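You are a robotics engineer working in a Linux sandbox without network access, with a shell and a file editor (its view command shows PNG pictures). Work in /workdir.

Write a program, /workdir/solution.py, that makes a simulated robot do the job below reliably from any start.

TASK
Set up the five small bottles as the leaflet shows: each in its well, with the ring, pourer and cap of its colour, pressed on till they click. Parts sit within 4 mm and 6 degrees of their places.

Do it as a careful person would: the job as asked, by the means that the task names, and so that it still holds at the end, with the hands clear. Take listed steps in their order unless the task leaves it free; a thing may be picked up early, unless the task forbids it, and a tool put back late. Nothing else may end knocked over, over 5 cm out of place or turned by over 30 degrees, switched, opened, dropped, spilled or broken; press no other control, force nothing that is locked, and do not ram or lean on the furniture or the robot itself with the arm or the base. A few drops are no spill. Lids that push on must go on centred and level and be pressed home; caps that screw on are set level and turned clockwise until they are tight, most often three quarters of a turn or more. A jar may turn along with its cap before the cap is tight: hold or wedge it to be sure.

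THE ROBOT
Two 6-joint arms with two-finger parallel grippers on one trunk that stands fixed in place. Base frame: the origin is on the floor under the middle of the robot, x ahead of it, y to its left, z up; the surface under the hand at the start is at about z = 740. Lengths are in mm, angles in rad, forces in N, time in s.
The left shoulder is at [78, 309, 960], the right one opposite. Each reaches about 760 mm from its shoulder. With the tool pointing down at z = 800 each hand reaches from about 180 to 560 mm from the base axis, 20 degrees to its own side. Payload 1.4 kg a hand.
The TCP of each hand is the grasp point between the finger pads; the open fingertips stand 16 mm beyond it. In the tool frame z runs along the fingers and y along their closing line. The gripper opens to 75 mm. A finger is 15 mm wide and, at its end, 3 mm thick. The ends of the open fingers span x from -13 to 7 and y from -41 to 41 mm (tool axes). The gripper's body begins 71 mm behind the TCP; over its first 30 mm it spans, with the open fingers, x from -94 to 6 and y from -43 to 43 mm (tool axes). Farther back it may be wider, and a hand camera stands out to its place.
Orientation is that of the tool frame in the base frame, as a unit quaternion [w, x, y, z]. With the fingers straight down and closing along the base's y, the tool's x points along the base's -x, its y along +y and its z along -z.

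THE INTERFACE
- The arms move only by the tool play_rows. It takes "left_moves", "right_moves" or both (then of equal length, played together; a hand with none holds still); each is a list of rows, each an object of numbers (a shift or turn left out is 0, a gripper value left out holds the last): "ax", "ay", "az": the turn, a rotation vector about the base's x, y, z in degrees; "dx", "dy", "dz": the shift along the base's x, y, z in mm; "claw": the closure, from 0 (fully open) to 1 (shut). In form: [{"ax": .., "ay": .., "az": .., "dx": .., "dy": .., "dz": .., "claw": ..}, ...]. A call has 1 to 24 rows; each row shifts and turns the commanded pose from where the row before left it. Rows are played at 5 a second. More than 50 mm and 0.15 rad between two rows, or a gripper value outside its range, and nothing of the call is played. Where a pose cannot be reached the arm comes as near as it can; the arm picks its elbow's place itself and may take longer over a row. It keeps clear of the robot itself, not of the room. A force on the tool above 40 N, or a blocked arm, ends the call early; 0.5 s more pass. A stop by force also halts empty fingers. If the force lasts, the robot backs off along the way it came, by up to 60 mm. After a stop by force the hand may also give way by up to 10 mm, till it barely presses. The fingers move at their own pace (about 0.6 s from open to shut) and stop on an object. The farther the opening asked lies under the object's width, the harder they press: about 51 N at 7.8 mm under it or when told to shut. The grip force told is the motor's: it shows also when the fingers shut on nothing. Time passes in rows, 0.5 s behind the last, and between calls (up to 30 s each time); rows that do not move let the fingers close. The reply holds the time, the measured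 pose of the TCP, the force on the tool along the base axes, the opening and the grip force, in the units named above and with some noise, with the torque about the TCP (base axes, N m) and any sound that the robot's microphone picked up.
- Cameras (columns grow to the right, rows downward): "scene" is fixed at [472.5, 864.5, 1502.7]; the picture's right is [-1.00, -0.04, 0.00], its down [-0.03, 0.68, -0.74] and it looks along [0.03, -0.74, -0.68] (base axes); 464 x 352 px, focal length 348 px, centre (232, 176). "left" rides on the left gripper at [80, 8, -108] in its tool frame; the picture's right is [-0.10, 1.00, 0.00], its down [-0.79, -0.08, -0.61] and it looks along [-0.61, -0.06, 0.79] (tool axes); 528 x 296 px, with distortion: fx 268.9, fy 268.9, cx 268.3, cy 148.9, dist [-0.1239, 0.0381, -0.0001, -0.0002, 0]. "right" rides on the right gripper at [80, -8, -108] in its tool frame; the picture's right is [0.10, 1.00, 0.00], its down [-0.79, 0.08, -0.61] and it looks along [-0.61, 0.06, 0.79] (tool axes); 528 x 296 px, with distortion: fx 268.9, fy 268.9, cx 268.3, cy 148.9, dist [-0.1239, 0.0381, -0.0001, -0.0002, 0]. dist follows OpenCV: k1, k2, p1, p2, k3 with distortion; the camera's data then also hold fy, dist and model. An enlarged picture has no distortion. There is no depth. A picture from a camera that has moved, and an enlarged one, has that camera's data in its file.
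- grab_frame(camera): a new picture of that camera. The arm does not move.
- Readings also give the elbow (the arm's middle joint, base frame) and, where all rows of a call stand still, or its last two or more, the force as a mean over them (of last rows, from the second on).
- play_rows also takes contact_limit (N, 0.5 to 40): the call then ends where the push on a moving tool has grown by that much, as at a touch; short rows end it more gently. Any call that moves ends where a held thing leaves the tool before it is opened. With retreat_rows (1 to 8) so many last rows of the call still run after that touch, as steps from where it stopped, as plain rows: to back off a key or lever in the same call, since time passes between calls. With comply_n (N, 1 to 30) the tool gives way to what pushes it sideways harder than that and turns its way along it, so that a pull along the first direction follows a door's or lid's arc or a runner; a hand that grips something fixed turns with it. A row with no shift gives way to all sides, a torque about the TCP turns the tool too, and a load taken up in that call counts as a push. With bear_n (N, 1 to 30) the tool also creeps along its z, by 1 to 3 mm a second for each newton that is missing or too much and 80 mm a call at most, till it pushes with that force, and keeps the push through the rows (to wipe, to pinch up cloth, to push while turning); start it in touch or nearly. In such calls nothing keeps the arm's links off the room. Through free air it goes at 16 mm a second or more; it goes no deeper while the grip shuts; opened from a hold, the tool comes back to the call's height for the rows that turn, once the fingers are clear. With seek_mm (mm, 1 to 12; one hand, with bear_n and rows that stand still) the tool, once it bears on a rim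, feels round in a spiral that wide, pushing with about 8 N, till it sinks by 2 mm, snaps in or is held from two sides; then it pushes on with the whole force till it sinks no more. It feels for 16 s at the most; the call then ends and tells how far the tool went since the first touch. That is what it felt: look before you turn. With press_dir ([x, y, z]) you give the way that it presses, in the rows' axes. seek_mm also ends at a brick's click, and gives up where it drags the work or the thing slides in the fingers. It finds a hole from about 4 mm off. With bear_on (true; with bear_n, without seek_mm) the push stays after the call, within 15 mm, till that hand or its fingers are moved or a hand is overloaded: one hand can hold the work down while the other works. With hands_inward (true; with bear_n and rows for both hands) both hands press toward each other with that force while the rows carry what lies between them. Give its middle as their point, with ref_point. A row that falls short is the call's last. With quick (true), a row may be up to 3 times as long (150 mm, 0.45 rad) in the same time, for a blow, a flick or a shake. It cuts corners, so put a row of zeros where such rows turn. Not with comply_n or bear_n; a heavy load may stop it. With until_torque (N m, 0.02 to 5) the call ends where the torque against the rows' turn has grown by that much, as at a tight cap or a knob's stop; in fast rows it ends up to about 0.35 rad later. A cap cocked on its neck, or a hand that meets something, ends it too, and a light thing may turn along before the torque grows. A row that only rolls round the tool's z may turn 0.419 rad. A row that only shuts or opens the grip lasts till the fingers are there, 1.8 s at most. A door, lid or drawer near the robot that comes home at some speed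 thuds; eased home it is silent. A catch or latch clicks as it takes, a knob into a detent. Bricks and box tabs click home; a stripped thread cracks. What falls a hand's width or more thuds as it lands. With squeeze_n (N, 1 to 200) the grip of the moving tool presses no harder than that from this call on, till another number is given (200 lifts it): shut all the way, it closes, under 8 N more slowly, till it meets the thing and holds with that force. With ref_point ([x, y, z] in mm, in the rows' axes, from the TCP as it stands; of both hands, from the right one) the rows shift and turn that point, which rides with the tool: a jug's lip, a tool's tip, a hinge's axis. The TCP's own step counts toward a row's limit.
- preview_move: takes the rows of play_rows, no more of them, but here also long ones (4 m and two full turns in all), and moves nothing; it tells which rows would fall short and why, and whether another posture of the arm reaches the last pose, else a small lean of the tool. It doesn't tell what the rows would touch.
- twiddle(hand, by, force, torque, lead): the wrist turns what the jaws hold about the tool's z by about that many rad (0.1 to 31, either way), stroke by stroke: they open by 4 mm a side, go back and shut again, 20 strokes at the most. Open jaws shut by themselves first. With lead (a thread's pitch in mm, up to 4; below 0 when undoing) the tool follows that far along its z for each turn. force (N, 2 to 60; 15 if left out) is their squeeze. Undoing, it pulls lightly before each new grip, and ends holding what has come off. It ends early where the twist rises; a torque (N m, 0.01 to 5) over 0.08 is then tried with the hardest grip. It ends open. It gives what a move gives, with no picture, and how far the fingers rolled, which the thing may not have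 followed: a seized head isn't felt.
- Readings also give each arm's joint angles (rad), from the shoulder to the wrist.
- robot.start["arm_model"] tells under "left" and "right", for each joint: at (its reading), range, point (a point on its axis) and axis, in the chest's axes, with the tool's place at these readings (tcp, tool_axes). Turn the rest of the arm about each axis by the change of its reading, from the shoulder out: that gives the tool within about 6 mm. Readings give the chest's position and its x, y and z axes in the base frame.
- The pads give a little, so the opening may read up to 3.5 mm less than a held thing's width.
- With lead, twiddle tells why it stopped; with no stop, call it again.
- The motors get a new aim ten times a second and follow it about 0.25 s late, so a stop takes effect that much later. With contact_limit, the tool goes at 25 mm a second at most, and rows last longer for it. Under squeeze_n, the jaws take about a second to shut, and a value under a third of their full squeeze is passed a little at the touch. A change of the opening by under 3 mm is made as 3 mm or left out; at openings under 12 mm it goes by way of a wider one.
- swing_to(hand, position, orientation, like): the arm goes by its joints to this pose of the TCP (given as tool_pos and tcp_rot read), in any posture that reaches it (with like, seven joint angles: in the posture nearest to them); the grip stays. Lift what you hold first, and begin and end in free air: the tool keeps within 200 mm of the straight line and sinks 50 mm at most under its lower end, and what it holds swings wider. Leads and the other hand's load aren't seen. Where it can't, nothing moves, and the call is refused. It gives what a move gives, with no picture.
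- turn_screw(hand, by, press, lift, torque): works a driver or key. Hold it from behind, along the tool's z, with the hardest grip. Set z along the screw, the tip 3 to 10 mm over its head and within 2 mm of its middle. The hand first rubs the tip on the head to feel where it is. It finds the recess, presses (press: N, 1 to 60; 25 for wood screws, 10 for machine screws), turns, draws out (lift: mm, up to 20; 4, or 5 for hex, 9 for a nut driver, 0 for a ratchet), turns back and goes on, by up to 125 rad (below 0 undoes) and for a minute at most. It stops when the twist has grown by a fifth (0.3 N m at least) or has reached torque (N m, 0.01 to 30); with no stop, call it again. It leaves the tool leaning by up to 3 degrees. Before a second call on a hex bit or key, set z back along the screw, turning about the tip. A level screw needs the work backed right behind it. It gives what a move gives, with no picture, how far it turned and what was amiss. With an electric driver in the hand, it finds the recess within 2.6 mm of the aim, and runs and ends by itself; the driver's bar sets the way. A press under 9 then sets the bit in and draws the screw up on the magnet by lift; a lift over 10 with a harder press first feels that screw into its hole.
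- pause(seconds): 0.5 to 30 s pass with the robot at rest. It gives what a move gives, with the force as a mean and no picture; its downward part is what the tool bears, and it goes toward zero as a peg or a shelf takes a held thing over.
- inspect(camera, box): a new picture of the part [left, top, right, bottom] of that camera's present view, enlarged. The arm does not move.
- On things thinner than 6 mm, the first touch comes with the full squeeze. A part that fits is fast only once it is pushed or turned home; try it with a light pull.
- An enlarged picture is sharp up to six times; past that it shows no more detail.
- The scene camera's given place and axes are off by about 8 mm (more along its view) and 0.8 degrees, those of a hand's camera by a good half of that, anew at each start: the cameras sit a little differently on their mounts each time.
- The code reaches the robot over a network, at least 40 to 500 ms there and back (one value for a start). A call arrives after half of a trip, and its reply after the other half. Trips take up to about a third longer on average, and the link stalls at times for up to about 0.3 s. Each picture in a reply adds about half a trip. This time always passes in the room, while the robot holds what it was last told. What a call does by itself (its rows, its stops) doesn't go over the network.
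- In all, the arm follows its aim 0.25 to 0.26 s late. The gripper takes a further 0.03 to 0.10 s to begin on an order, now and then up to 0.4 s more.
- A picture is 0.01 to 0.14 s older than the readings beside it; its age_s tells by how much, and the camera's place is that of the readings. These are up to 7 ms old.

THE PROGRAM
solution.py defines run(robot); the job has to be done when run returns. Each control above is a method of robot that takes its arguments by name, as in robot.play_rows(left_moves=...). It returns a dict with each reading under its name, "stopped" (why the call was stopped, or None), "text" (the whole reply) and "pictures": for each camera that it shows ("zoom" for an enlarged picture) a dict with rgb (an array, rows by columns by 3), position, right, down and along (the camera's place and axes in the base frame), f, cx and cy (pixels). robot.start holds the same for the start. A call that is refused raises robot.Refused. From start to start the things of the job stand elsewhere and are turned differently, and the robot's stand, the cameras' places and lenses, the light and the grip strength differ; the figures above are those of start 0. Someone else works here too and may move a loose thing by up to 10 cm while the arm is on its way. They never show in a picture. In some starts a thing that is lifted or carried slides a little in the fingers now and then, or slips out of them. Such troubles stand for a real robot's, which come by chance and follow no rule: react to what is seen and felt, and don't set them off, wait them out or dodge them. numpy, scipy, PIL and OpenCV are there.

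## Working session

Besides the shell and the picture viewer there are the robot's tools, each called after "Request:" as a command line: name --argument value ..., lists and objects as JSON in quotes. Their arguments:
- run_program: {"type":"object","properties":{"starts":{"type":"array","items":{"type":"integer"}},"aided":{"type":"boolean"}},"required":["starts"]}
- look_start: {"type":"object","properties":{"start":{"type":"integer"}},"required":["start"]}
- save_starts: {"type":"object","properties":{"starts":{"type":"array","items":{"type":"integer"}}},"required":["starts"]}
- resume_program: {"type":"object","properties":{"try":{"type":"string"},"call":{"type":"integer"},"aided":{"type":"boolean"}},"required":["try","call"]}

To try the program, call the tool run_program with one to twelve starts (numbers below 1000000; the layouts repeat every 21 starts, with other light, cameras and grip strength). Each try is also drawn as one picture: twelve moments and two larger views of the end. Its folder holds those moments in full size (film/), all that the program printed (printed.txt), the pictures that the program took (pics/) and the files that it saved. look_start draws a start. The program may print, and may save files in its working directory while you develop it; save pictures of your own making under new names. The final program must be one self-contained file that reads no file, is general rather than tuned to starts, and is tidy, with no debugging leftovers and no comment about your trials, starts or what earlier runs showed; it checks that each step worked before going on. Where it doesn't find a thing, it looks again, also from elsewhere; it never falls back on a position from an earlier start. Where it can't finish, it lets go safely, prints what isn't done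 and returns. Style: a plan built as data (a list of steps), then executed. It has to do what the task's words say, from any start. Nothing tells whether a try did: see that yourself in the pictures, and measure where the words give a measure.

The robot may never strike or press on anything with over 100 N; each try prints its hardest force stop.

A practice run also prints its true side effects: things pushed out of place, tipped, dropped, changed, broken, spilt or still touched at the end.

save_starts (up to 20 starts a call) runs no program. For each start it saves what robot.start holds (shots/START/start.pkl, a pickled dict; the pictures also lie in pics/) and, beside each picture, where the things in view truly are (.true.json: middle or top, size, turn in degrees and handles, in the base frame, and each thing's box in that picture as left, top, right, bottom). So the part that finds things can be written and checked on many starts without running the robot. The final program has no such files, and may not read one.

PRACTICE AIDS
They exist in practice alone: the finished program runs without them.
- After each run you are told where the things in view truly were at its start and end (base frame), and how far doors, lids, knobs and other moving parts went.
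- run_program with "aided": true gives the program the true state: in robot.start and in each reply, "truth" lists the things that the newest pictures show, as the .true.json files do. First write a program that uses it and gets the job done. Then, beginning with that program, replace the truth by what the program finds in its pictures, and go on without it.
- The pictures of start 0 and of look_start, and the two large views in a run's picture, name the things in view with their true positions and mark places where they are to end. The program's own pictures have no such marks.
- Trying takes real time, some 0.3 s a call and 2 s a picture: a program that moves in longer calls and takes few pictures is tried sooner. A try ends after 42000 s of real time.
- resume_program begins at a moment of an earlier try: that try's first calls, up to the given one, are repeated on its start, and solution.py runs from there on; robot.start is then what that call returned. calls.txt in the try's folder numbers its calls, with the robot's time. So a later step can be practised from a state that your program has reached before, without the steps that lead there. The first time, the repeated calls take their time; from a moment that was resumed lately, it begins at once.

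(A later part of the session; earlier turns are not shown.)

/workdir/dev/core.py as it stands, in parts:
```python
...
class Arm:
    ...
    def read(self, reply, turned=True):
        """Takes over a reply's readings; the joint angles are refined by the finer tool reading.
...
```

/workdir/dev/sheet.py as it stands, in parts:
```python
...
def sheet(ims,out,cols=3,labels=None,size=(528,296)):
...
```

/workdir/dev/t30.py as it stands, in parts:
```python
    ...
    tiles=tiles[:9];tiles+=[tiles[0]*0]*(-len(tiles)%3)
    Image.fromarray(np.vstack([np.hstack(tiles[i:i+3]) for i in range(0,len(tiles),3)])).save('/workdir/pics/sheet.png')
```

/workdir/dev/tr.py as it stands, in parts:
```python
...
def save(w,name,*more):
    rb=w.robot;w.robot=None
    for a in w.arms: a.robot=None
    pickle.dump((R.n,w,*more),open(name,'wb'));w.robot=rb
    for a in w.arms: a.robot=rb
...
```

Request:
run_program --starts '[46,64,65,66,68,69,70,71,72,73,74,75]'

```text
start 46: the program ran to its end; ended at 2013 s after 1311 calls; force stops 0; side effects: none; picture: runs/062_start46/film.png
truly, at the start (base frame, mm): small vodka bottle middle [263.0, -244.0, 817.0], turned 151.0 degrees; orange neck ring middle [411.0, 540.0, 748.0], turned -42.0 degrees; small schnapps bottle middle [568.0, 655.0, 817.0], turned -84.0 degrees; red neck ring middle [342.0, 178.0, 748.0], turned 149.0 degrees; small puree bottle middle [570.0, -66.0, 817.0], turned -16.0 degrees; purple neck ring middle [374.0, 480.0, 748.0], turned -59.0 degrees; small cordial bottle middle [625.0, 720.0, 817.0], turned 151.0 degrees; green neck ring middle [636.0, 359.0, 748.0], turned -28.0 degrees; small syrup bottle middle [612.0, 563.0, 817.0], turned -63.0 degrees; blue neck ring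 middle [408.0, 344.0, 748.0], turned -16.0 degrees; orange pourer middle [257.0, 110.0, 753.0], turned -67.0 degrees; orange dust cap middle [643.0, 443.0, 749.0], turned 52.0 degrees; red pourer middle [414.0, -33.0, 753.0], turned 101.0 degrees; red dust cap middle [330.0, 257.0, 749.0], turned 19.0 degrees; purple pourer middle [373.0, -1.0, 752.0], turned -118.0 degrees; purple dust cap middle [493.0, 461.0, 749.0], turned 140.0 degrees
truly, at the end (base frame, mm): small vodka bottle middle [547.0, 363.0, 823.0], turned -132.0 degrees; orange neck ring middle [548.0, 363.0, 880.0], turned -68.0 degrees; small schnapps bottle middle [528.0, 293.0, 823.0], turned -119.0 degrees; red neck ring middle [529.0, 294.0, 880.0], turned 172.0 degrees; small puree bottle middle [510.0, 224.0, 823.0], turned 8.0 degrees; purple neck ring middle [510.0, 224.0, 880.0], turned -112.0 degrees; small cordial bottle middle [491.0, 155.0, 823.0], turned 90.0 degrees; green neck ring middle [492.0, 155.0, 880.0], turned -53.0 degrees; small syrup bottle middle [472.0, 86.0, 823.0], turned -114.0 degrees; blue neck ring middle [473.0, 85.0, 880.0], turned -51.0 degrees; orange pourer middle [547.0, 363.0, 911.0], turned 174.0 degrees; orange dust cap middle [547.0, 363.0, 932.0], turned -105.0 degrees; red pourer middle [528.0, 293.0, 911.0], turned -114.0 degrees; red dust cap middle [528.0, 293.0, 932.0], turned -180.0 degrees; purple pourer middle [510.0, 224.0, 911.0], turned -166.0 degrees; purple dust cap middle [510.0, 224.0, 932.0], turned 172.0 degrees
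[744] the purple pourer: it lies differently now
[848] the green pourer: the right arm was stopped: stopped in row 17 (right hand): the held thing left the tool; the commanded pose is now the measured one
[1138] the purple cap did not go in; lining it up again
[1311] All five bottles are set up.
calls 1311 sim 2013 real 1390 cpu 72

start 64: the program ran to its end; ended at 1697 s after 1236 calls; force stops 0; side effects: none; picture: runs/062_start64/film.png
truly, at the start (base frame, mm): small vodka bottle middle [486.0, -243.0, 817.0], turned -44.0 degrees; orange neck ring middle [455.0, 228.0, 748.0], turned 133.0 degrees; small schnapps bottle middle [440.0, 337.0, 817.0], turned 8.0 degrees; red neck ring middle [651.0, 580.0, 748.0], turned 92.0 degrees; small puree bottle middle [325.0, 62.0, 817.0], turned 103.0 degrees; purple neck ring middle [620.0, -113.0, 748.0], turned -10.0 degrees; small cordial bottle middle [500.0, 511.0, 817.0], turned 53.0 degrees; green neck ring middle [420.0, 450.0, 748.0], turned 138.0 degrees; small syrup bottle middle [771.0, 411.0, 817.0], turned -146.0 degrees; blue neck ring middle [478.0, 399.0, 748.0], turned 134.0 degrees; orange pourer middle [287.0, -41.0, 753.0], turned -149.0 degrees; orange dust cap middle [361.0, 187.0, 749.0], turned -58.0 degrees; red pourer middle [379.0, -268.0, 753.0], turned 45.0 degrees; red dust cap middle [556.0, 398.0, 749.0], turned -101.0 degrees; purple pourer middle [454.0, 41.0, 753.0], turned -113.0 degrees; purple dust cap middle [509.0, 261.0, 749.0], turned 140.0 degrees
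truly, at the end (base frame, mm): small vodka bottle middle [618.0, 292.0, 823.0], turned 21.0 degrees; orange neck ring middle [619.0, 292.0, 880.0], turned 144.0 degrees; small schnapps bottle middle [599.0, 224.0, 823.0], turned -5.0 degrees; red neck ring middle [600.0, 224.0, 880.0], turned 59.0 degrees; small puree bottle middle [580.0, 152.0, 823.0], turned 128.0 degrees; purple neck ring middle [581.0, 152.0, 880.0], turned 32.0 degrees; small cordial bottle middle [562.0, 85.0, 823.0], turned 4.0 degrees; green neck ring middle [562.0, 84.0, 880.0], turned 92.0 degrees; small syrup bottle middle [543.0, 15.0, 823.0], turned 175.0 degrees; blue neck ring middle [544.0, 15.0, 880.0], turned 91.0 degrees; orange pourer middle [618.0, 292.0, 911.0], turned -168.0 degrees; orange dust cap middle [618.0, 292.0, 932.0], turned 179.0 degrees; red pourer middle [599.0, 224.0, 911.0], turned -118.0 degrees; red dust cap middle [599.0, 224.0, 932.0], turned 171.0 degrees; purple pourer middle [580.0, 152.0, 911.0], turned -150.0 degrees; purple dust cap middle [580.0, 152.0, 932.0], turned -171.0 degrees
[441] the purple ring: it is not where it was
[1236] All five bottles are set up.
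calls 1236 sim 1697 real 1267 cpu 71

start 65: the program ran to its end; ended at 1481 s after 1119 calls; force stops 0; side effects: none; picture: runs/062_start65/film.png
truly, at the start (base frame, mm): small vodka bottle middle [327.0, -250.0, 817.0], turned 160.0 degrees; orange neck ring middle [366.0, 439.0, 748.0], turned -103.0 degrees; small schnapps bottle middle [573.0, 493.0, 817.0], turned 147.0 degrees; red neck ring middle [696.0, 402.0, 748.0], turned 73.0 degrees; small puree bottle middle [513.0, -152.0, 817.0], turned 104.0 degrees; purple neck ring middle [339.0, 186.0, 748.0], turned 40.0 degrees; small cordial bottle middle [689.0, 661.0, 817.0], turned -84.0 degrees; green neck ring middle [464.0, 321.0, 748.0], turned -115.0 degrees; small syrup bottle middle [556.0, 593.0, 817.0], turned 144.0 degrees; blue neck ring middle [479.0, 459.0, 748.0], turned 8.0 degrees; orange pourer middle [248.0, -40.0, 753.0], turned -105.0 degrees; orange dust cap middle [404.0, 502.0, 749.0], turned 19.0 degrees; red pourer middle [314.0, 77.0, 753.0], turned -17.0 degrees; red dust cap middle [413.0, 402.0, 749.0], turned -40.0 degrees; purple pourer middle [542.0, -70.0, 753.0], turned 163.0 degrees; purple dust cap middle [659.0, 332.0, 749.0], turned -136.0 degrees
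truly, at the end (base frame, mm): small vodka bottle middle [582.0, 328.0, 823.0], turned -132.0 degrees; orange neck ring middle [583.0, 328.0, 880.0], turned -124.0 degrees; small schnapps bottle middle [564.0, 258.0, 823.0], turned 122.0 degrees; red neck ring middle [565.0, 258.0, 880.0], turned 74.0 degrees; small puree bottle middle [545.0, 189.0, 823.0], turned 136.0 degrees; purple neck ring middle [544.0, 189.0, 880.0], turned 62.0 degrees; small cordial bottle middle [527.0, 120.0, 823.0], turned -164.0 degrees; green neck ring middle [527.0, 120.0, 880.0], turned -139.0 degrees; small syrup bottle middle [508.0, 49.0, 823.0], turned 82.0 degrees; blue neck ring middle [508.0, 48.0, 880.0], turned -42.0 degrees; orange pourer middle [582.0, 328.0, 911.0], turned 171.0 degrees; orange dust cap middle [582.0, 328.0, 932.0], turned -179.0 degrees; red pourer middle [564.0, 258.0, 911.0], turned -152.0 degrees; red dust cap middle [564.0, 258.0, 932.0], turned 173.0 degrees; purple pourer middle [545.0, 189.0, 911.0], turned -137.0 degrees; purple dust cap middle [545.0, 189.0, 932.0], turned -160.0 degrees
[1119] All five bottles are set up.
calls 1119 sim 1481 real 1202 cpu 75

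start 66: the program ran to its end; ended at 1708 s after 1236 calls; force stops 0; side effects: none; picture: runs/062_start66/film.png
truly, at the start (base frame, mm): small vodka bottle middle [602.0, -208.0, 817.0], turned 24.0 degrees; orange neck ring middle [317.0, 150.0, 748.0], turned -9.0 degrees; small schnapps bottle middle [605.0, 489.0, 817.0], turned -164.0 degrees; red neck ring middle [559.0, 654.0, 748.0], turned -114.0 degrees; small puree bottle middle [421.0, -162.0, 817.0], turned 149.0 degrees; purple neck ring middle [367.0, 95.0, 748.0], turned -141.0 degrees; small cordial bottle middle [498.0, 540.0, 817.0], turned 126.0 degrees; green neck ring middle [419.0, 527.0, 748.0], turned 131.0 degrees; small syrup bottle middle [378.0, 201.0, 817.0], turned 55.0 degrees; blue neck ring middle [400.0, 313.0, 748.0], turned -78.0 degrees; orange pourer middle [258.0, 42.0, 753.0], turned -113.0 degrees; orange dust cap middle [338.0, 335.0, 749.0], turned 141.0 degrees; red pourer middle [208.0, -241.0, 752.0], turned -86.0 degrees; red dust cap middle [637.0, 416.0, 749.0], turned -1.0 degrees; purple pourer middle [421.0, -321.0, 753.0], turned 50.0 degrees; purple dust cap middle [375.0, 402.0, 749.0], turned 79.0 degrees
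truly, at the end (base frame, mm): small vodka bottle middle [549.0, 292.0, 823.0], turned 67.0 degrees; orange neck ring middle [548.0, 292.0, 880.0], turned 11.0 degrees; small schnapps bottle middle [528.0, 223.0, 823.0], turned 159.0 degrees; red neck ring middle [529.0, 223.0, 880.0], turned -158.0 degrees; small puree bottle middle [510.0, 154.0, 823.0], turned -177.0 degrees; purple neck ring middle [511.0, 154.0, 880.0], turned -125.0 degrees; small cordial bottle middle [491.0, 85.0, 823.0], turned 71.0 degrees; green neck ring middle [491.0, 85.0, 880.0], turned 71.0 degrees; small syrup bottle middle [472.0, 14.0, 823.0], turned 39.0 degrees; blue neck ring middle [472.0, 13.0, 880.0], turned -114.0 degrees; orange pourer middle [549.0, 292.0, 911.0], turned 93.0 degrees; orange dust cap middle [549.0, 292.0, 932.0], turned -178.0 degrees; red pourer middle [528.0, 223.0, 911.0], turned -133.0 degrees; red dust cap middle [528.0, 223.0, 932.0], turned 148.0 degrees; purple pourer middle [510.0, 154.0, 911.0], turned -134.0 degrees; purple dust cap middle [510.0, 154.0, 932.0], turned 163.0 degrees
[343] the orange ring: it is not before the fingers
[723] the green pourer: the right arm was stopped: stopped in row 10 (right hand): the held thing left the tool; the commanded pose is now the measured one
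[806] the blue pourer: it lies differently now
[1036] the purple cap did not go in; lining it up again
[1236] All five bottles are set up.
calls 1236 sim 1708 real 1273 cpu 71

start 68: the program ran to its end; ended at 1735 s after 1149 calls; force stops 0; side effects: none; picture: runs/062_start68/film.png
truly, at the start (base frame, mm): small vodka bottle middle [527.0, -216.0, 817.0], turned 52.0 degrees; orange neck ring middle [392.0, 333.0, 748.0], turned -40.0 degrees; small schnapps bottle middle [400.0, 221.0, 817.0], turned 111.0 degrees; red neck ring middle [500.0, 427.0, 748.0], turned 136.0 degrees; small puree bottle middle [601.0, -100.0, 817.0], turned -75.0 degrees; purple neck ring middle [468.0, 316.0, 748.0], turned 56.0 degrees; small cordial bottle middle [463.0, 662.0, 817.0], turned -141.0 degrees; green neck ring middle [599.0, 454.0, 748.0], turned 141.0 degrees; small syrup bottle middle [702.0, 361.0, 817.0], turned 127.0 degrees; blue neck ring middle [422.0, 515.0, 748.0], turned -45.0 degrees; orange pourer middle [468.0, -166.0, 753.0], turned -10.0 degrees; orange dust cap middle [649.0, 289.0, 749.0], turned -113.0 degrees; red pourer middle [383.0, -238.0, 752.0], turned 111.0 degrees; red dust cap middle [311.0, 243.0, 749.0], turned -7.0 degrees; purple pourer middle [306.0, 72.0, 752.0], turned -175.0 degrees; purple dust cap middle [275.0, 99.0, 749.0], turned 39.0 degrees
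truly, at the end (base frame, mm): small vodka bottle middle [582.0, 328.0, 823.0], turned 104.0 degrees; orange neck ring middle [582.0, 327.0, 880.0], turned -42.0 degrees; small schnapps bottle middle [564.0, 259.0, 823.0], turned 119.0 degrees; red neck ring middle [564.0, 259.0, 880.0], turned 117.0 degrees; small puree bottle middle [545.0, 188.0, 823.0], turned -53.0 degrees; purple neck ring middle [544.0, 188.0, 880.0], turned 43.0 degrees; small cordial bottle middle [526.0, 119.0, 823.0], turned 156.0 degrees; green neck ring middle [527.0, 119.0, 880.0], turned 104.0 degrees; small syrup bottle middle [508.0, 49.0, 823.0], turned 92.0 degrees; blue neck ring middle [507.0, 50.0, 880.0], turned -103.0 degrees; orange pourer middle [582.0, 328.0, 911.0], turned -166.0 degrees; orange dust cap middle [582.0, 328.0, 932.0], turned 162.0 degrees; red pourer middle [564.0, 259.0, 911.0], turned -145.0 degrees; red dust cap middle [564.0, 259.0, 932.0], turned 173.0 degrees; purple pourer middle [545.0, 188.0, 911.0], turned 179.0 degrees; purple dust cap middle [545.0, 188.0, 932.0], turned 166.0 degrees
[1149] All five bottles are set up.
calls 1149 sim 1735 real 1294 cpu 78

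start 69: the program ran to its end; ended at 1962 s after 1211 calls; force stops 0; side effects: none; picture: runs/062_start69/film.png
truly, at the start (base frame, mm): small vodka bottle middle [531.0, -356.0, 817.0], turned 28.0 degrees; orange neck ring middle [339.0, 69.0, 748.0], turned -117.0 degrees; small schnapps bottle middle [526.0, 398.0, 817.0], turned -36.0 degrees; red neck ring middle [431.0, 304.0, 748.0], turned 99.0 degrees; small puree bottle middle [458.0, -280.0, 817.0], turned 151.0 degrees; purple neck ring middle [585.0, -219.0, 748.0], turned -154.0 degrees; small cordial bottle middle [455.0, 455.0, 817.0], turned -65.0 degrees; green neck ring middle [653.0, 261.0, 748.0], turned 44.0 degrees; small syrup bottle middle [753.0, 289.0, 817.0], turned -21.0 degrees; blue neck ring middle [416.0, 127.0, 748.0], turned -93.0 degrees; orange pourer middle [439.0, -176.0, 752.0], turned -87.0 degrees; orange dust cap middle [601.0, 302.0, 749.0], turned -151.0 degrees; red pourer middle [348.0, -301.0, 753.0], turned -126.0 degrees; red dust cap middle [432.0, -19.0, 749.0], turned -129.0 degrees; purple pourer middle [405.0, -248.0, 753.0], turned 125.0 degrees; purple dust cap middle [502.0, 196.0, 749.0], turned -114.0 degrees
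truly, at the end (base frame, mm): small vodka bottle middle [585.0, 186.0, 823.0], turned 81.0 degrees; orange neck ring middle [585.0, 186.0, 880.0], turned -87.0 degrees; small schnapps bottle middle [564.0, 117.0, 823.0], turned -67.0 degrees; red neck ring middle [565.0, 117.0, 880.0], turned 78.0 degrees; small puree bottle middle [545.0, 46.0, 823.0], turned -176.0 degrees; purple neck ring middle [545.0, 45.0, 880.0], turned -121.0 degrees; small cordial bottle middle [527.0, -22.0, 823.0], turned -121.0 degrees; green neck ring middle [527.0, -21.0, 880.0], turned 28.0 degrees; small syrup bottle middle [508.0, -91.0, 823.0], turned -59.0 degrees; blue neck ring middle [509.0, -91.0, 880.0], turned -119.0 degrees; orange pourer middle [585.0, 186.0, 911.0], turned 54.0 degrees; orange dust cap middle [585.0, 186.0, 932.0], turned -111.0 degrees; red pourer middle [564.0, 117.0, 911.0], turned -96.0 degrees; red dust cap middle [564.0, 117.0, 932.0], turned 139.0 degrees; purple pourer middle [545.0, 46.0, 911.0], turned 26.0 degrees; purple dust cap middle [545.0, 46.0, 932.0], turned 131.0 degrees
[206] the orange bottle did not go in; lining it up again
[220] the orange bottle did not go in; lining it up again
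[1005] the purple cap: it lies differently now
[1012] the purple cap: it is not before the fingers
[1016] the purple cap: it lies differently now
[1211] All five bottles are set up.
calls 1211 sim 1962 real 1420 cpu 66

start 70: the program ran to its end; ended at 1869 s after 1184 calls; force stops 0; side effects: none; picture: runs/062_start70/film.png
truly, at the start (base frame, mm): small vodka bottle middle [326.0, -298.0, 817.0], turned -44.0 degrees; orange neck ring middle [366.0, 106.0, 748.0], turned -3.0 degrees; small schnapps bottle middle [581.0, 584.0, 817.0], turned 47.0 degrees; red neck ring middle [464.0, 630.0, 748.0], turned 107.0 degrees; small puree bottle middle [568.0, -210.0, 817.0], turned -123.0 degrees; purple neck ring middle [279.0, 128.0, 748.0], turned -116.0 degrees; small cordial bottle middle [355.0, 315.0, 817.0], turned 102.0 degrees; green neck ring middle [397.0, 382.0, 748.0], turned -152.0 degrees; small syrup bottle middle [687.0, 418.0, 817.0], turned 103.0 degrees; blue neck ring middle [525.0, -95.0, 748.0], turned -72.0 degrees; orange pourer middle [461.0, -134.0, 752.0], turned -39.0 degrees; orange dust cap middle [590.0, 418.0, 749.0], turned -12.0 degrees; red pourer middle [402.0, -235.0, 753.0], turned 25.0 degrees; red dust cap middle [428.0, 272.0, 749.0], turned -179.0 degrees; purple pourer middle [228.0, -91.0, 753.0], turned 43.0 degrees; purple dust cap middle [309.0, 206.0, 749.0], turned 119.0 degrees
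truly, at the end (base frame, mm): small vodka bottle middle [547.0, 292.0, 823.0], turned 33.0 degrees; orange neck ring middle [546.0, 292.0, 880.0], turned 33.0 degrees; small schnapps bottle middle [528.0, 223.0, 823.0], turned 8.0 degrees; red neck ring middle [529.0, 223.0, 880.0], turned 59.0 degrees; small puree bottle middle [510.0, 152.0, 823.0], turned -89.0 degrees; purple neck ring middle [511.0, 152.0, 880.0], turned -66.0 degrees; small cordial bottle middle [491.0, 84.0, 823.0], turned 73.0 degrees; green neck ring middle [492.0, 83.0, 880.0], turned 167.0 degrees; small syrup bottle middle [472.0, 14.0, 823.0], turned 58.0 degrees; blue neck ring middle [473.0, 15.0, 880.0], turned -58.0 degrees; orange pourer middle [547.0, 292.0, 911.0], turned -169.0 degrees; orange dust cap middle [547.0, 292.0, 932.0], turned 157.0 degrees; red pourer middle [528.0, 223.0, 911.0], turned -168.0 degrees; red dust cap middle [528.0, 223.0, 932.0], turned -110.0 degrees; purple pourer middle [510.0, 152.0, 911.0], turned -141.0 degrees; purple dust cap middle [510.0, 152.0, 932.0], turned -110.0 degrees
[1007] the purple cap did not go in; lining it up again
[1184] All five bottles are set up.
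calls 1184 sim 1869 real 1394 cpu 66

start 71: the program ran to its end; ended at 1953 s after 1144 calls; force stops 0; side effects: none; picture: runs/062_start71/film.png
truly, at the start (base frame, mm): small vodka bottle middle [458.0, -289.0, 817.0], turned -48.0 degrees; orange neck ring middle [406.0, 374.0, 748.0], turned -139.0 degrees; small schnapps bottle middle [626.0, 367.0, 817.0], turned 19.0 degrees; red neck ring middle [615.0, 515.0, 748.0], turned -178.0 degrees; small puree bottle middle [548.0, -218.0, 817.0], turned 165.0 degrees; purple neck ring middle [348.0, 78.0, 748.0], turned -119.0 degrees; small cordial bottle middle [676.0, 569.0, 817.0], turned -155.0 degrees; green neck ring middle [515.0, 451.0, 748.0], turned -141.0 degrees; small syrup bottle middle [421.0, 258.0, 817.0], turned 36.0 degrees; blue neck ring middle [419.0, 94.0, 748.0], turned -132.0 degrees; orange pourer middle [341.0, 159.0, 753.0], turned -3.0 degrees; orange dust cap middle [422.0, 549.0, 749.0], turned -95.0 degrees; red pourer middle [231.0, -242.0, 752.0], turned -127.0 degrees; red dust cap middle [480.0, 304.0, 749.0], turned -128.0 degrees; purple pourer middle [332.0, 281.0, 752.0], turned -152.0 degrees; purple dust cap middle [298.0, 8.0, 749.0], turned 12.0 degrees
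truly, at the end (base frame, mm): small vodka bottle middle [584.0, 256.0, 823.0], turned -9.0 degrees; orange neck ring middle [585.0, 256.0, 880.0], turned -154.0 degrees; small schnapps bottle middle [563.0, 187.0, 823.0], turned 13.0 degrees; red neck ring middle [563.0, 187.0, 880.0], turned 146.0 degrees; small puree bottle middle [546.0, 118.0, 823.0], turned -160.0 degrees; purple neck ring middle [547.0, 118.0, 880.0], turned -87.0 degrees; small cordial bottle middle [527.0, 49.0, 823.0], turned 152.0 degrees; green neck ring middle [528.0, 49.0, 880.0], turned 172.0 degrees; small syrup bottle middle [508.0, -20.0, 823.0], turned 7.0 degrees; blue neck ring middle [508.0, -19.0, 880.0], turned -139.0 degrees; orange pourer middle [584.0, 256.0, 911.0], turned -155.0 degrees; orange dust cap middle [584.0, 256.0, 932.0], turned -171.0 degrees; red pourer middle [563.0, 187.0, 911.0], turned -115.0 degrees; red dust cap middle [563.0, 187.0, 932.0], turned -173.0 degrees; purple pourer middle [546.0, 118.0, 911.0], turned -150.0 degrees; purple dust cap middle [546.0, 118.0, 932.0], turned 157.0 degrees
[251] the purple bottle did not go in; lining it up again
[263] the purple bottle did not go in; lining it up again
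[601] the red pourer: the right arm met something
[1144] All five bottles are set up.
calls 1144 sim 1953 real 1382 cpu 59

start 72: the program ran to its end; ended at 1746 s after 1188 calls; force stops 0; side effects: none; picture: runs/062_start72/film.png
truly, at the start (base frame, mm): small vodka bottle middle [539.0, -286.0, 817.0], turned 137.0 degrees; orange neck ring middle [386.0, 195.0, 748.0], turned -173.0 degrees; small schnapps bottle middle [619.0, 412.0, 817.0], turned -74.0 degrees; red neck ring middle [462.0, 597.0, 748.0], turned 129.0 degrees; small puree bottle middle [555.0, -190.0, 817.0], turned -170.0 degrees; purple neck ring middle [334.0, 136.0, 748.0], turned 5.0 degrees; small cordial bottle middle [479.0, 495.0, 817.0], turned -79.0 degrees; green neck ring middle [427.0, 297.0, 748.0], turned -121.0 degrees; small syrup bottle middle [544.0, 553.0, 817.0], turned -72.0 degrees; blue neck ring middle [362.0, 370.0, 748.0], turned -85.0 degrees; orange pourer middle [216.0, -239.0, 752.0], turned 116.0 degrees; orange dust cap middle [448.0, 425.0, 749.0], turned 134.0 degrees; red pourer middle [234.0, -50.0, 753.0], turned 25.0 degrees; red dust cap middle [623.0, 274.0, 749.0], turned -85.0 degrees; purple pourer middle [255.0, 49.0, 752.0], turned -62.0 degrees; purple dust cap middle [386.0, 474.0, 749.0], turned 145.0 degrees
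truly, at the end (base frame, mm): small vodka bottle middle [548.0, 293.0, 823.0], turned -166.0 degrees; orange neck ring middle [548.0, 292.0, 880.0], turned -153.0 degrees; small schnapps bottle middle [528.0, 224.0, 823.0], turned -94.0 degrees; red neck ring middle [529.0, 223.0, 880.0], turned 84.0 degrees; small puree bottle middle [510.0, 154.0, 823.0], turned -149.0 degrees; purple neck ring middle [510.0, 154.0, 880.0], turned 32.0 degrees; small cordial bottle middle [491.0, 84.0, 823.0], turned -132.0 degrees; green neck ring middle [492.0, 84.0, 880.0], turned -147.0 degrees; small syrup bottle middle [472.0, 15.0, 823.0], turned -137.0 degrees; blue neck ring middle [473.0, 14.0, 880.0], turned -147.0 degrees; orange pourer middle [548.0, 293.0, 911.0], turned -152.0 degrees; orange dust cap middle [548.0, 293.0, 932.0], turned -178.0 degrees; red pourer middle [528.0, 224.0, 911.0], turned -143.0 degrees; red dust cap middle [528.0, 224.0, 932.0], turned 150.0 degrees; purple pourer middle [510.0, 154.0, 911.0], turned -137.0 degrees; purple dust cap middle [510.0, 154.0, 932.0], turned 151.0 degrees
[248] the purple bottle: the left arm was stopped: stopped in row 4 (left hand): the held thing left the tool; the commanded pose is now the measured one
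[552] the orange pourer: the right arm met something
[568] the orange pourer: the right arm met something
[599] the orange pourer: the right arm strayed
[1019] the green cap: it is not before the fingers
[1188] All five bottles are set up.
calls 1188 sim 1746 real 1332 cpu 77

start 73: the program ran to its end; ended at 2021 s after 1235 calls; force stops 0; side effects: none; picture: runs/062_start73/film.png
truly, at the start (base frame, mm): small vodka bottle middle [384.0, -113.0, 817.0], turned -104.0 degrees; orange neck ring middle [300.0, 249.0, 748.0], turned 154.0 degrees; small schnapps bottle middle [678.0, 533.0, 817.0], turned 84.0 degrees; red neck ring middle [449.0, 682.0, 748.0], turned -54.0 degrees; small puree bottle middle [438.0, -36.0, 817.0], turned -96.0 degrees; purple neck ring middle [374.0, 295.0, 748.0], turned 175.0 degrees; small cordial bottle middle [536.0, 640.0, 817.0], turned 168.0 degrees; green neck ring middle [357.0, 216.0, 748.0], turned -132.0 degrees; small syrup bottle middle [429.0, 417.0, 817.0], turned 56.0 degrees; blue neck ring middle [325.0, 380.0, 748.0], turned 35.0 degrees; orange pourer middle [230.0, 44.0, 753.0], turned -113.0 degrees; orange dust cap middle [400.0, 541.0, 749.0], turned -95.0 degrees; red pourer middle [535.0, -6.0, 752.0], turned -41.0 degrees; red dust cap middle [612.0, 435.0, 749.0], turned 118.0 degrees; purple pourer middle [511.0, 289.0, 776.0], turned 77.0 degrees; purple dust cap middle [598.0, 339.0, 749.0], turned -121.0 degrees
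truly, at the end (base frame, mm): small vodka bottle middle [547.0, 364.0, 823.0], turned -38.0 degrees; orange neck ring middle [548.0, 364.0, 880.0], turned -141.0 degrees; small schnapps bottle middle [529.0, 293.0, 823.0], turned 62.0 degrees; red neck ring middle [529.0, 293.0, 880.0], turned -99.0 degrees; small puree bottle middle [510.0, 224.0, 823.0], turned -63.0 degrees; purple neck ring middle [509.0, 224.0, 880.0], turned 166.0 degrees; small cordial bottle middle [491.0, 155.0, 823.0], turned 113.0 degrees; green neck ring middle [492.0, 155.0, 880.0], turned -121.0 degrees; small syrup bottle middle [472.0, 85.0, 823.0], turned 12.0 degrees; blue neck ring middle [473.0, 85.0, 880.0], turned -38.0 degrees; orange pourer middle [547.0, 364.0, 911.0], turned 177.0 degrees; orange dust cap middle [547.0, 364.0, 932.0], turned -153.0 degrees; red pourer middle [529.0, 293.0, 911.0], turned 132.0 degrees; red dust cap middle [529.0, 293.0, 932.0], turned -162.0 degrees; purple pourer middle [510.0, 224.0, 911.0], turned 49.0 degrees; purple dust cap middle [510.0, 224.0, 932.0], turned 148.0 degrees
[653] the red pourer: it lies differently now
[671] the red pourer: the left arm met something
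[733] the purple pourer: it lies differently now
[1235] All five bottles are set up.
calls 1235 sim 2020 real 1472 cpu 97

start 74: the program ran to its end; ended at 1535 s after 1163 calls; force stops 0; side effects: none; picture: runs/062_start74/film.png
truly, at the start (base frame, mm): small vodka bottle middle [581.0, -196.0, 817.0], turned 77.0 degrees; orange neck ring middle [405.0, 110.0, 748.0], turned 58.0 degrees; small schnapps bottle middle [484.0, 582.0, 817.0], turned 0.0 degrees; red neck ring middle [422.0, 454.0, 748.0], turned 148.0 degrees; small puree bottle middle [339.0, 136.0, 817.0], turned 135.0 degrees; purple neck ring middle [414.0, 363.0, 748.0], turned -29.0 degrees; small cordial bottle middle [505.0, 482.0, 817.0], turned -114.0 degrees; green neck ring middle [633.0, 483.0, 748.0], turned -123.0 degrees; small syrup bottle middle [551.0, 700.0, 817.0], turned -12.0 degrees; blue neck ring middle [468.0, 403.0, 748.0], turned -80.0 degrees; orange pourer middle [384.0, -191.0, 753.0], turned 34.0 degrees; orange dust cap middle [622.0, 381.0, 749.0], turned -37.0 degrees; red pourer middle [437.0, -51.0, 752.0], turned 67.0 degrees; red dust cap middle [367.0, 261.0, 749.0], turned 132.0 degrees; purple pourer middle [609.0, -71.0, 753.0], turned 132.0 degrees; purple dust cap middle [481.0, 276.0, 749.0], turned -174.0 degrees
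truly, at the end (base frame, mm): small vodka bottle middle [583.0, 327.0, 823.0], turned 127.0 degrees; orange neck ring middle [583.0, 328.0, 880.0], turned 90.0 degrees; small schnapps bottle middle [564.0, 258.0, 823.0], turned -38.0 degrees; red neck ring middle [564.0, 258.0, 880.0], turned 120.0 degrees; small puree bottle middle [545.0, 189.0, 823.0], turned 152.0 degrees; purple neck ring middle [544.0, 188.0, 880.0], turned -51.0 degrees; small cordial bottle middle [526.0, 120.0, 823.0], turned -158.0 degrees; green neck ring middle [528.0, 120.0, 880.0], turned -162.0 degrees; small syrup bottle middle [508.0, 50.0, 823.0], turned -80.0 degrees; blue neck ring middle [508.0, 50.0, 880.0], turned -124.0 degrees; orange pourer middle [583.0, 327.0, 911.0], turned 128.0 degrees; orange dust cap middle [583.0, 327.0, 932.0], turned -156.0 degrees; red pourer middle [564.0, 258.0, 911.0], turned 133.0 degrees; red dust cap middle [564.0, 258.0, 932.0], turned -161.0 degrees; purple pourer middle [545.0, 189.0, 911.0], turned -136.0 degrees; purple dust cap middle [545.0, 189.0, 932.0], turned -170.0 degrees
[661] the purple pourer: it lies differently now
[981] the purple cap: it is not before the fingers
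[1163] All five bottles are set up.
calls 1163 sim 1535 real 1178 cpu 68

start 75: the program ran to its end; ended at 1933 s after 1172 calls; force stops 0; side effects: none; picture: runs/062_start75/film.png
truly, at the start (base frame, mm): small vodka bottle middle [560.0, -301.0, 817.0], turned -156.0 degrees; orange neck ring middle [403.0, 61.0, 748.0], turned -80.0 degrees; small schnapps bottle middle [410.0, 328.0, 817.0], turned 69.0 degrees; red neck ring middle [547.0, 416.0, 748.0], turned -110.0 degrees; small puree bottle middle [481.0, -242.0, 817.0], turned 13.0 degrees; purple neck ring middle [291.0, -21.0, 748.0], turned -137.0 degrees; small cordial bottle middle [660.0, 218.0, 817.0], turned 153.0 degrees; green neck ring middle [362.0, 260.0, 748.0], turned 143.0 degrees; small syrup bottle middle [557.0, 246.0, 817.0], turned 117.0 degrees; blue neck ring middle [471.0, 279.0, 748.0], turned 162.0 degrees; orange pourer middle [264.0, -125.0, 753.0], turned -85.0 degrees; orange dust cap middle [429.0, 149.0, 749.0], turned -168.0 degrees; red pourer middle [487.0, -454.0, 753.0], turned 20.0 degrees; red dust cap middle [308.0, 78.0, 749.0], turned -149.0 degrees; purple pourer middle [205.0, -240.0, 753.0], turned -25.0 degrees; purple dust cap middle [376.0, 173.0, 749.0], turned -69.0 degrees
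truly, at the end (base frame, mm): small vodka bottle middle [547.0, 150.0, 823.0], turned -113.0 degrees; orange neck ring middle [547.0, 150.0, 880.0], turned -63.0 degrees; small schnapps bottle middle [527.0, 82.0, 823.0], turned 40.0 degrees; red neck ring middle [528.0, 82.0, 880.0], turned -149.0 degrees; small puree bottle middle [510.0, 13.0, 823.0], turned 35.0 degrees; purple neck ring middle [509.0, 13.0, 880.0], turned -100.0 degrees; small cordial bottle middle [492.0, -56.0, 823.0], turned 121.0 degrees; green neck ring middle [493.0, -57.0, 880.0], turned 126.0 degrees; small syrup bottle middle [473.0, -126.0, 823.0], turned 77.0 degrees; blue neck ring middle [473.0, -126.0, 880.0], turned 119.0 degrees; orange pourer middle [547.0, 150.0, 911.0], turned 174.0 degrees; orange dust cap middle [547.0, 150.0, 932.0], turned -156.0 degrees; red pourer middle [527.0, 82.0, 911.0], turned -174.0 degrees; red dust cap middle [527.0, 82.0, 932.0], turned 155.0 degrees; purple pourer middle [510.0, 13.0, 911.0], turned -163.0 degrees; purple dust cap middle [510.0, 13.0, 932.0], turned 147.0 degrees
[240] the purple bottle: the right arm was stopped: stopped in row 5 (right hand): the held thing left the tool; the commanded pose is now the measured one
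[300] the green bottle: it is not before the fingers
[740] the purple pourer: the fingers did not close on it as they should
[1172] All five bottles are set up.
calls 1172 sim 1933 real 1384 cpu 68
```

```bash
cd /workdir; ls runs/062_start46 | grep -v "^rf_\|^ck_"; ls runs/062_start46/film; python3 -c "
from PIL import Image
import glob
for f in sorted(glob.glob('runs/062_start46/film/*.png'))[-3:]: print(f,Image.open(f).size)
print(Image.open('runs/062_start46/film.png').size)"; df -h /workdir | tail -1
```

```text
calls.txt
film
film.png
pics
printed.txt
solution.py
trace.txt
00_0s.png
01_49s.png
02_104s.png
03_178s.png
04_282s.png
05_443s.png
06_716s.png
07_884s.png
08_1089s.png
09_1342s.png
10_1655s.png
11_2013s.png
runs/062_start46/film/09_1342s.png (640, 400)
runs/062_start46/film/10_1655s.png (640, 400)
runs/062_start46/film/11_2013s.png (640, 400)
(1280, 1000)
/dev/vda        252G   12G   71G  14% /
```

View /workdir/runs/062_start72/film.png

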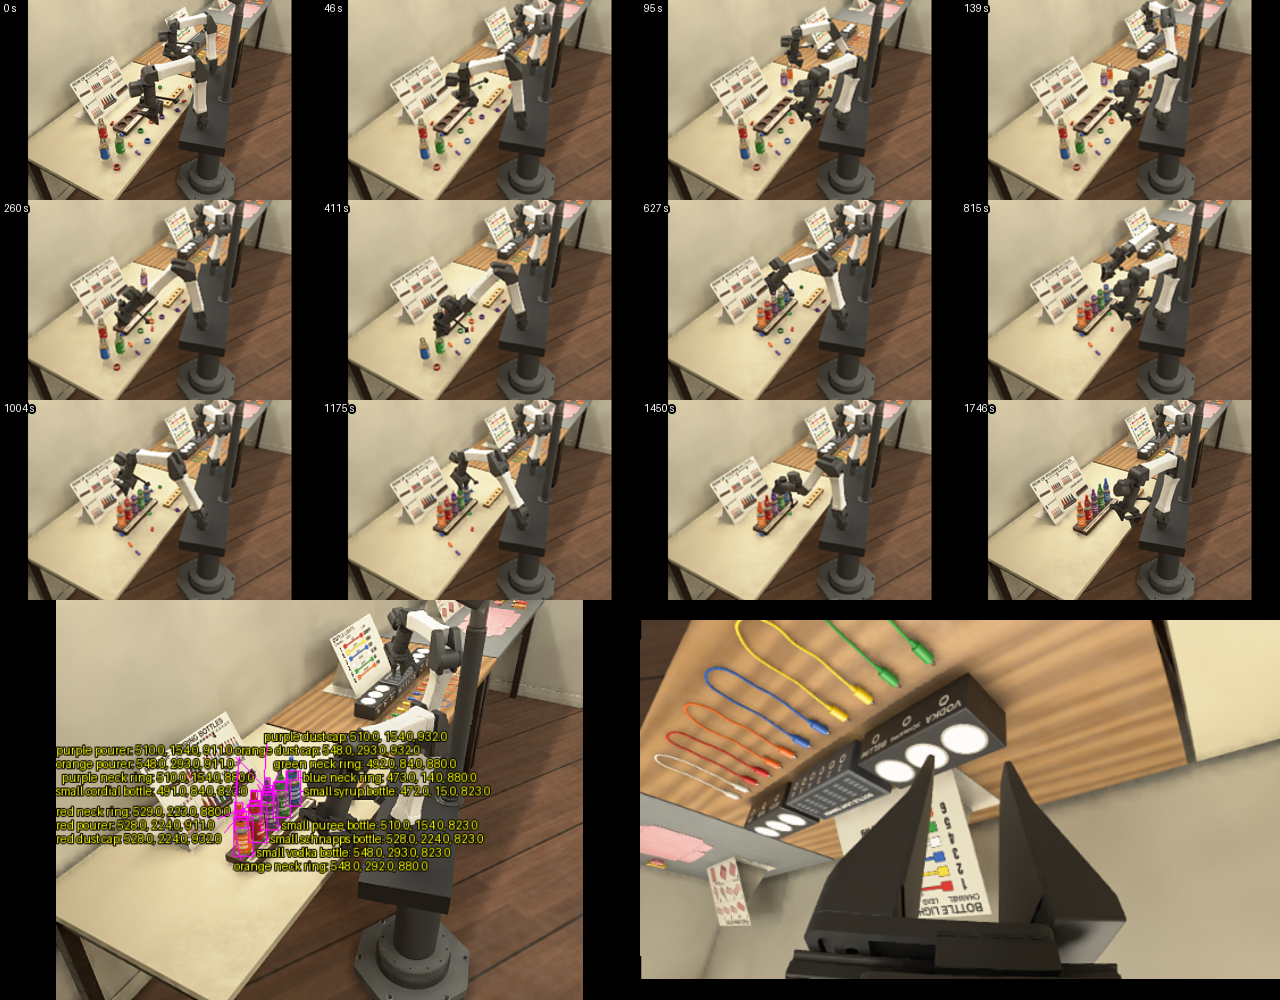

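```bash
cd /workdir/dev && cat > endv.py <<'EOF'
# end check: endv.py 062 -> pics/sheet.png with the last film frame's rack and the last close-ups of the green and blue caps
import sys,glob,re,numpy as np,cv2
from PIL import Image
tiles=[]
for d in sorted(glob.glob('/workdir/runs/%s_start*'%sys.argv[1]),key=lambda d:int(d.split('start')[-1])):
    z=sorted(glob.glob(d+'/pics/*zoom.png'),key=lambda f:int(f.split('/')[-1].split('_')[0]))[-2:]
    ims=[cv2.resize(np.array(Image.open(f).convert('RGB'))[:,114:414],(160,158),interpolation=cv2.INTER_AREA) for f in z]
    t=np.hstack(ims).copy();cv2.putText(t,d.split('start')[-1],(3,16),0,0.6,(255,255,0),2);tiles.append(t)
    try:
        T=open(d+'/trace.txt').read()
        print(d[-10:],'snaps',T.count('snap'),[re.sub(r'\s+',' ',x) for x in re.findall(r'inspect \w+ cap.*off (\[.*\])',T)[-5:]])
    except OSError: pass
tiles+=[tiles[0]*0]*(-len(tiles)%4)
Image.fromarray(np.vstack([np.hstack(tiles[i:i+4]) for i in range(0,len(tiles),4)])).save('/workdir/pics/sheet.png')
EOF
python3 endv.py 062
```

```text
62_start46 snaps 10 ['[-1.6 0.5 -0.4]', '[-2.2 0.5 0.3]', '[-4.9 0.7 2. ]', '[-3. 2.4 1.5]', '[-2.1 2.7 1.4]']
62_start64 snaps 10 ['[-0.4 1.2 0.2]', '[-2.5 1. 0.7]', '[-4.1 0.1 2. ]', '[-1.5 2.4 1. ]', '[-0.7 2. 0.7]']
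62_start65 snaps 10 ['[-1.2 -2.3 -0.1]', '[-4.3 2.4 1.9]', '[-5.8 2.2 2.4]', '[-2.8 1.2 1.3]', '[-1. 0.6 1. ]']
62_start66 snaps 10 ['[-1.3 -0.6 1.1]', '[-2. 0.5 1.3]', '[-2.1 0.5 1.5]', '[-0.3 0.8 1.4]', '[-2. 0.7 1.8]']
62_start68 snaps 10 ['[-0.6 -0.8 0.1]', '[-2.1 -0.4 0.4]', '[-1.7 0.7 0.4]', '[-1.3 2.5 0.8]', '[-1.3 1.4 1.2]']
62_start69 snaps 10 ['[-1.6 -0.3 0.3]', '[-2.2 1.1 0.5]', '[-2.8 1.7 0.9]', '[-0.6 0.7 0.3]', '[-3. 2.3 1. ]']
62_start70 snaps 10 ['[-3.5 -1.6 1.5]', '[-2.2 1.2 0.6]', '[-2.5 2.5 1.3]', '[0.4 2.5 0.9]', '[-0.4 1.8 1. ]']
62_start71 snaps 10 ['[-2.5 -2.6 1. ]', '[-2.8 -0.2 1. ]', '[-2.6 0.2 1. ]', '[-1.2 1.4 0.9]', '[-1.1 1.8 1.1]']
62_start72 snaps 10 ['[-2.5 0.6 0.2]', '[-4.4 1.1 2. ]', '[-4.2 2.7 1.6]', '[-1.7 2.2 0.9]', '[-1.4 2.5 1.3]']
62_start73 snaps 10 ['[-1.1 -0.4 1.5]', '[-1.4 1.1 1.7]', '[-1.8 0. 2. ]', '[-4. 1.3 2.2]', '[-1.5 0.8 1.6]']
62_start74 snaps 10 ['[-1.1 0.8 0.2]', '[-4.1 1.9 2.4]', '[-4.6 1.3 3. ]', '[-1.5 2.4 1.5]', '[-1.3 1.9 1.9]']
62_start75 snaps 10 ['[-1.7 -1.3 2.1]', '[-2.2 -1.1 1.2]', '[-1.1 2.5 2.3]', '[-1.5 2.1 1.5]', '[-2.1 1.3 1.1]']
```

View /workdir/pics/sheet.png

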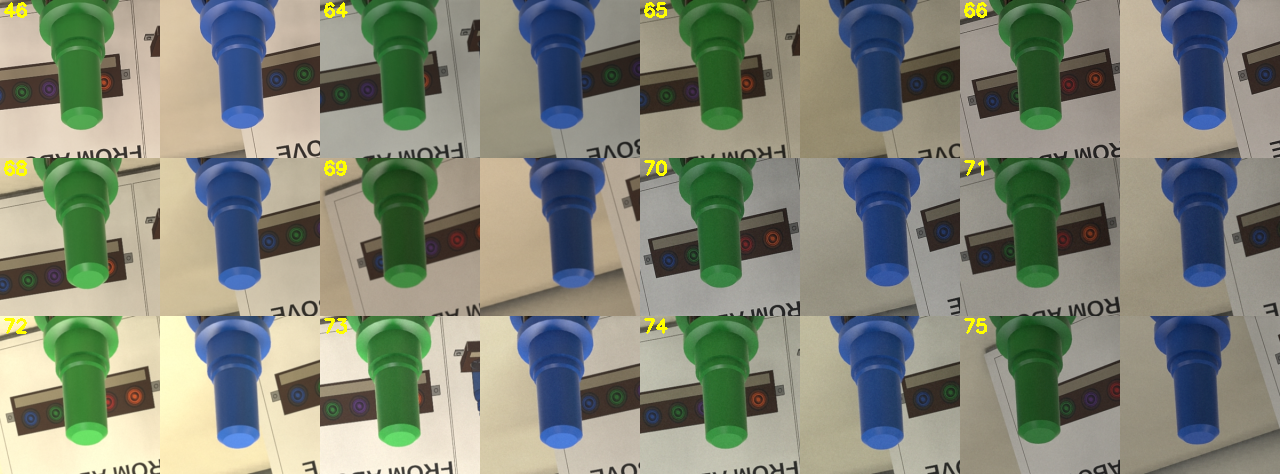

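```bash
cd /workdir/runs && show(){ awk -v a=$2 -v b=$3 '$1>=a && $1<=b' 062_start$1/trace.txt | grep -v "alt d" | cut -c1-190; echo; }; show 69 190 240; show 71 236 280
```

```text
 190   255  reached err [ 0.  -0.2  0.3] turn 0.0
 191   257    shut 24.6
 192   257     refind bottle d [-2.2 -0.1  1.3] tilt 0.2 mis 0.17 cov 76
 193   259  picked gap 24.6 bottle [141.2  -0.5  26.4] ax [-98   0 -17] mis 0.17 cov 76
 193   259 put_in
 197   269     refind bottle d [ 0.7 -0.7 -0.1] tilt 0.2 mis 0.19 cov 71
 197   269  sight [0. 0. 0.] held bottle [141.2  -1.5  26.8] ax [-98   0 -18] mis 0.19 cov 71
 204   278  hover [ 0.4  0.7 31.5] lean 7.5 
 206   282  lowered False [ 3.9  3.6 20.7]
 206   282 !! the orange bottle did not go in; lining it up again
 211   288     refind bottle d [-2.4 -1.9  0. ] tilt 2.0 mis 0.18 cov 70
 211   288  sight [0. 0. 0.] held bottle [142.6  -1.6  21.8] ax [-99   1 -14] mis 0.18 cov 70
 218   297  hover [ 1.7  1.  35.6] lean 7.1 
 220   302  lowered False [ 8.3  7.1 20.7]
 220   302 !! the orange bottle did not go in; lining it up again
 225   308     refind bottle d [-0.9  0.9  1.3] tilt 0.1 mis 0.18 cov 72
 225   308  sight [0. 0. 0.] held bottle [141.4  -0.5  21.2] ax [-99   1 -14] mis 0.18 cov 72
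 231   316  hover [-0.5  0.4 29.5] lean 8.4 
 235   327  lowered True [ 2.4 -0.5  0.9]

 237   367  reached err [ 0.4 -0.5  0.8] turn 0.1
 238   369    shut 24.5
 239   369     refind bottle d [-1.1 -0.3 -1.3] tilt 0.5 mis 0.53 cov 48
 240   372  picked gap 24.5 bottle [133.7  -1.1  51.3] ax [-94   1 -34] mis 0.17 cov 73
 240   372 put_in
 243   379     refind bottle d [-1.1  1.1 -0.2] tilt 0.2 mis 0.19 cov 71
 243   379  sight [0. 0. 0.] held bottle [133.9   0.5  51.6] ax [-94   1 -34] mis 0.19 cov 71
 246   382     refind bottle d [ 1.5 -1.7  0.8] tilt 0.1 mis 0.23 cov 70
 246   382  sight [0. 0. 0.] held bottle [133.1  -1.9  51.3] ax [-94   1 -34] mis 0.23 cov 70
 249   386  hover [ 1.2  0.9 33.2] lean 7.8 
 251   391  lowered False [ 7.4  6.1 22.7]
 251   391 !! the purple bottle did not go in; lining it up again
 256   397     refind bottle d [-4.  -3.4 -0.5] tilt 3.1 mis 0.19 cov 71
 256   397  sight [0. 0. 0.] held bottle [137.1  -1.7  43.7] ax [-96   1 -29] mis 0.19 cov 71
 261   405  hover [ 0.8  1.  30.5] lean 8.1 
 263   410  lowered False [ 7.5  5.5 20.8]
 263   410 !! the purple bottle did not go in; lining it up again
 268   416     refind bottle d [-3.6 -0.3  2.9] tilt 0.6 mis 0.21 cov 71
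 268   416  sight [0. 0. 0.] held bottle [135.9   1.   39.8] ax [-96   0 -29] mis 0.21 cov 71
 273   423  hover [ 1.6  1.5 33.4] lean 7.7 
 277   434  lowered True [1.6 1.2 3.5]
```

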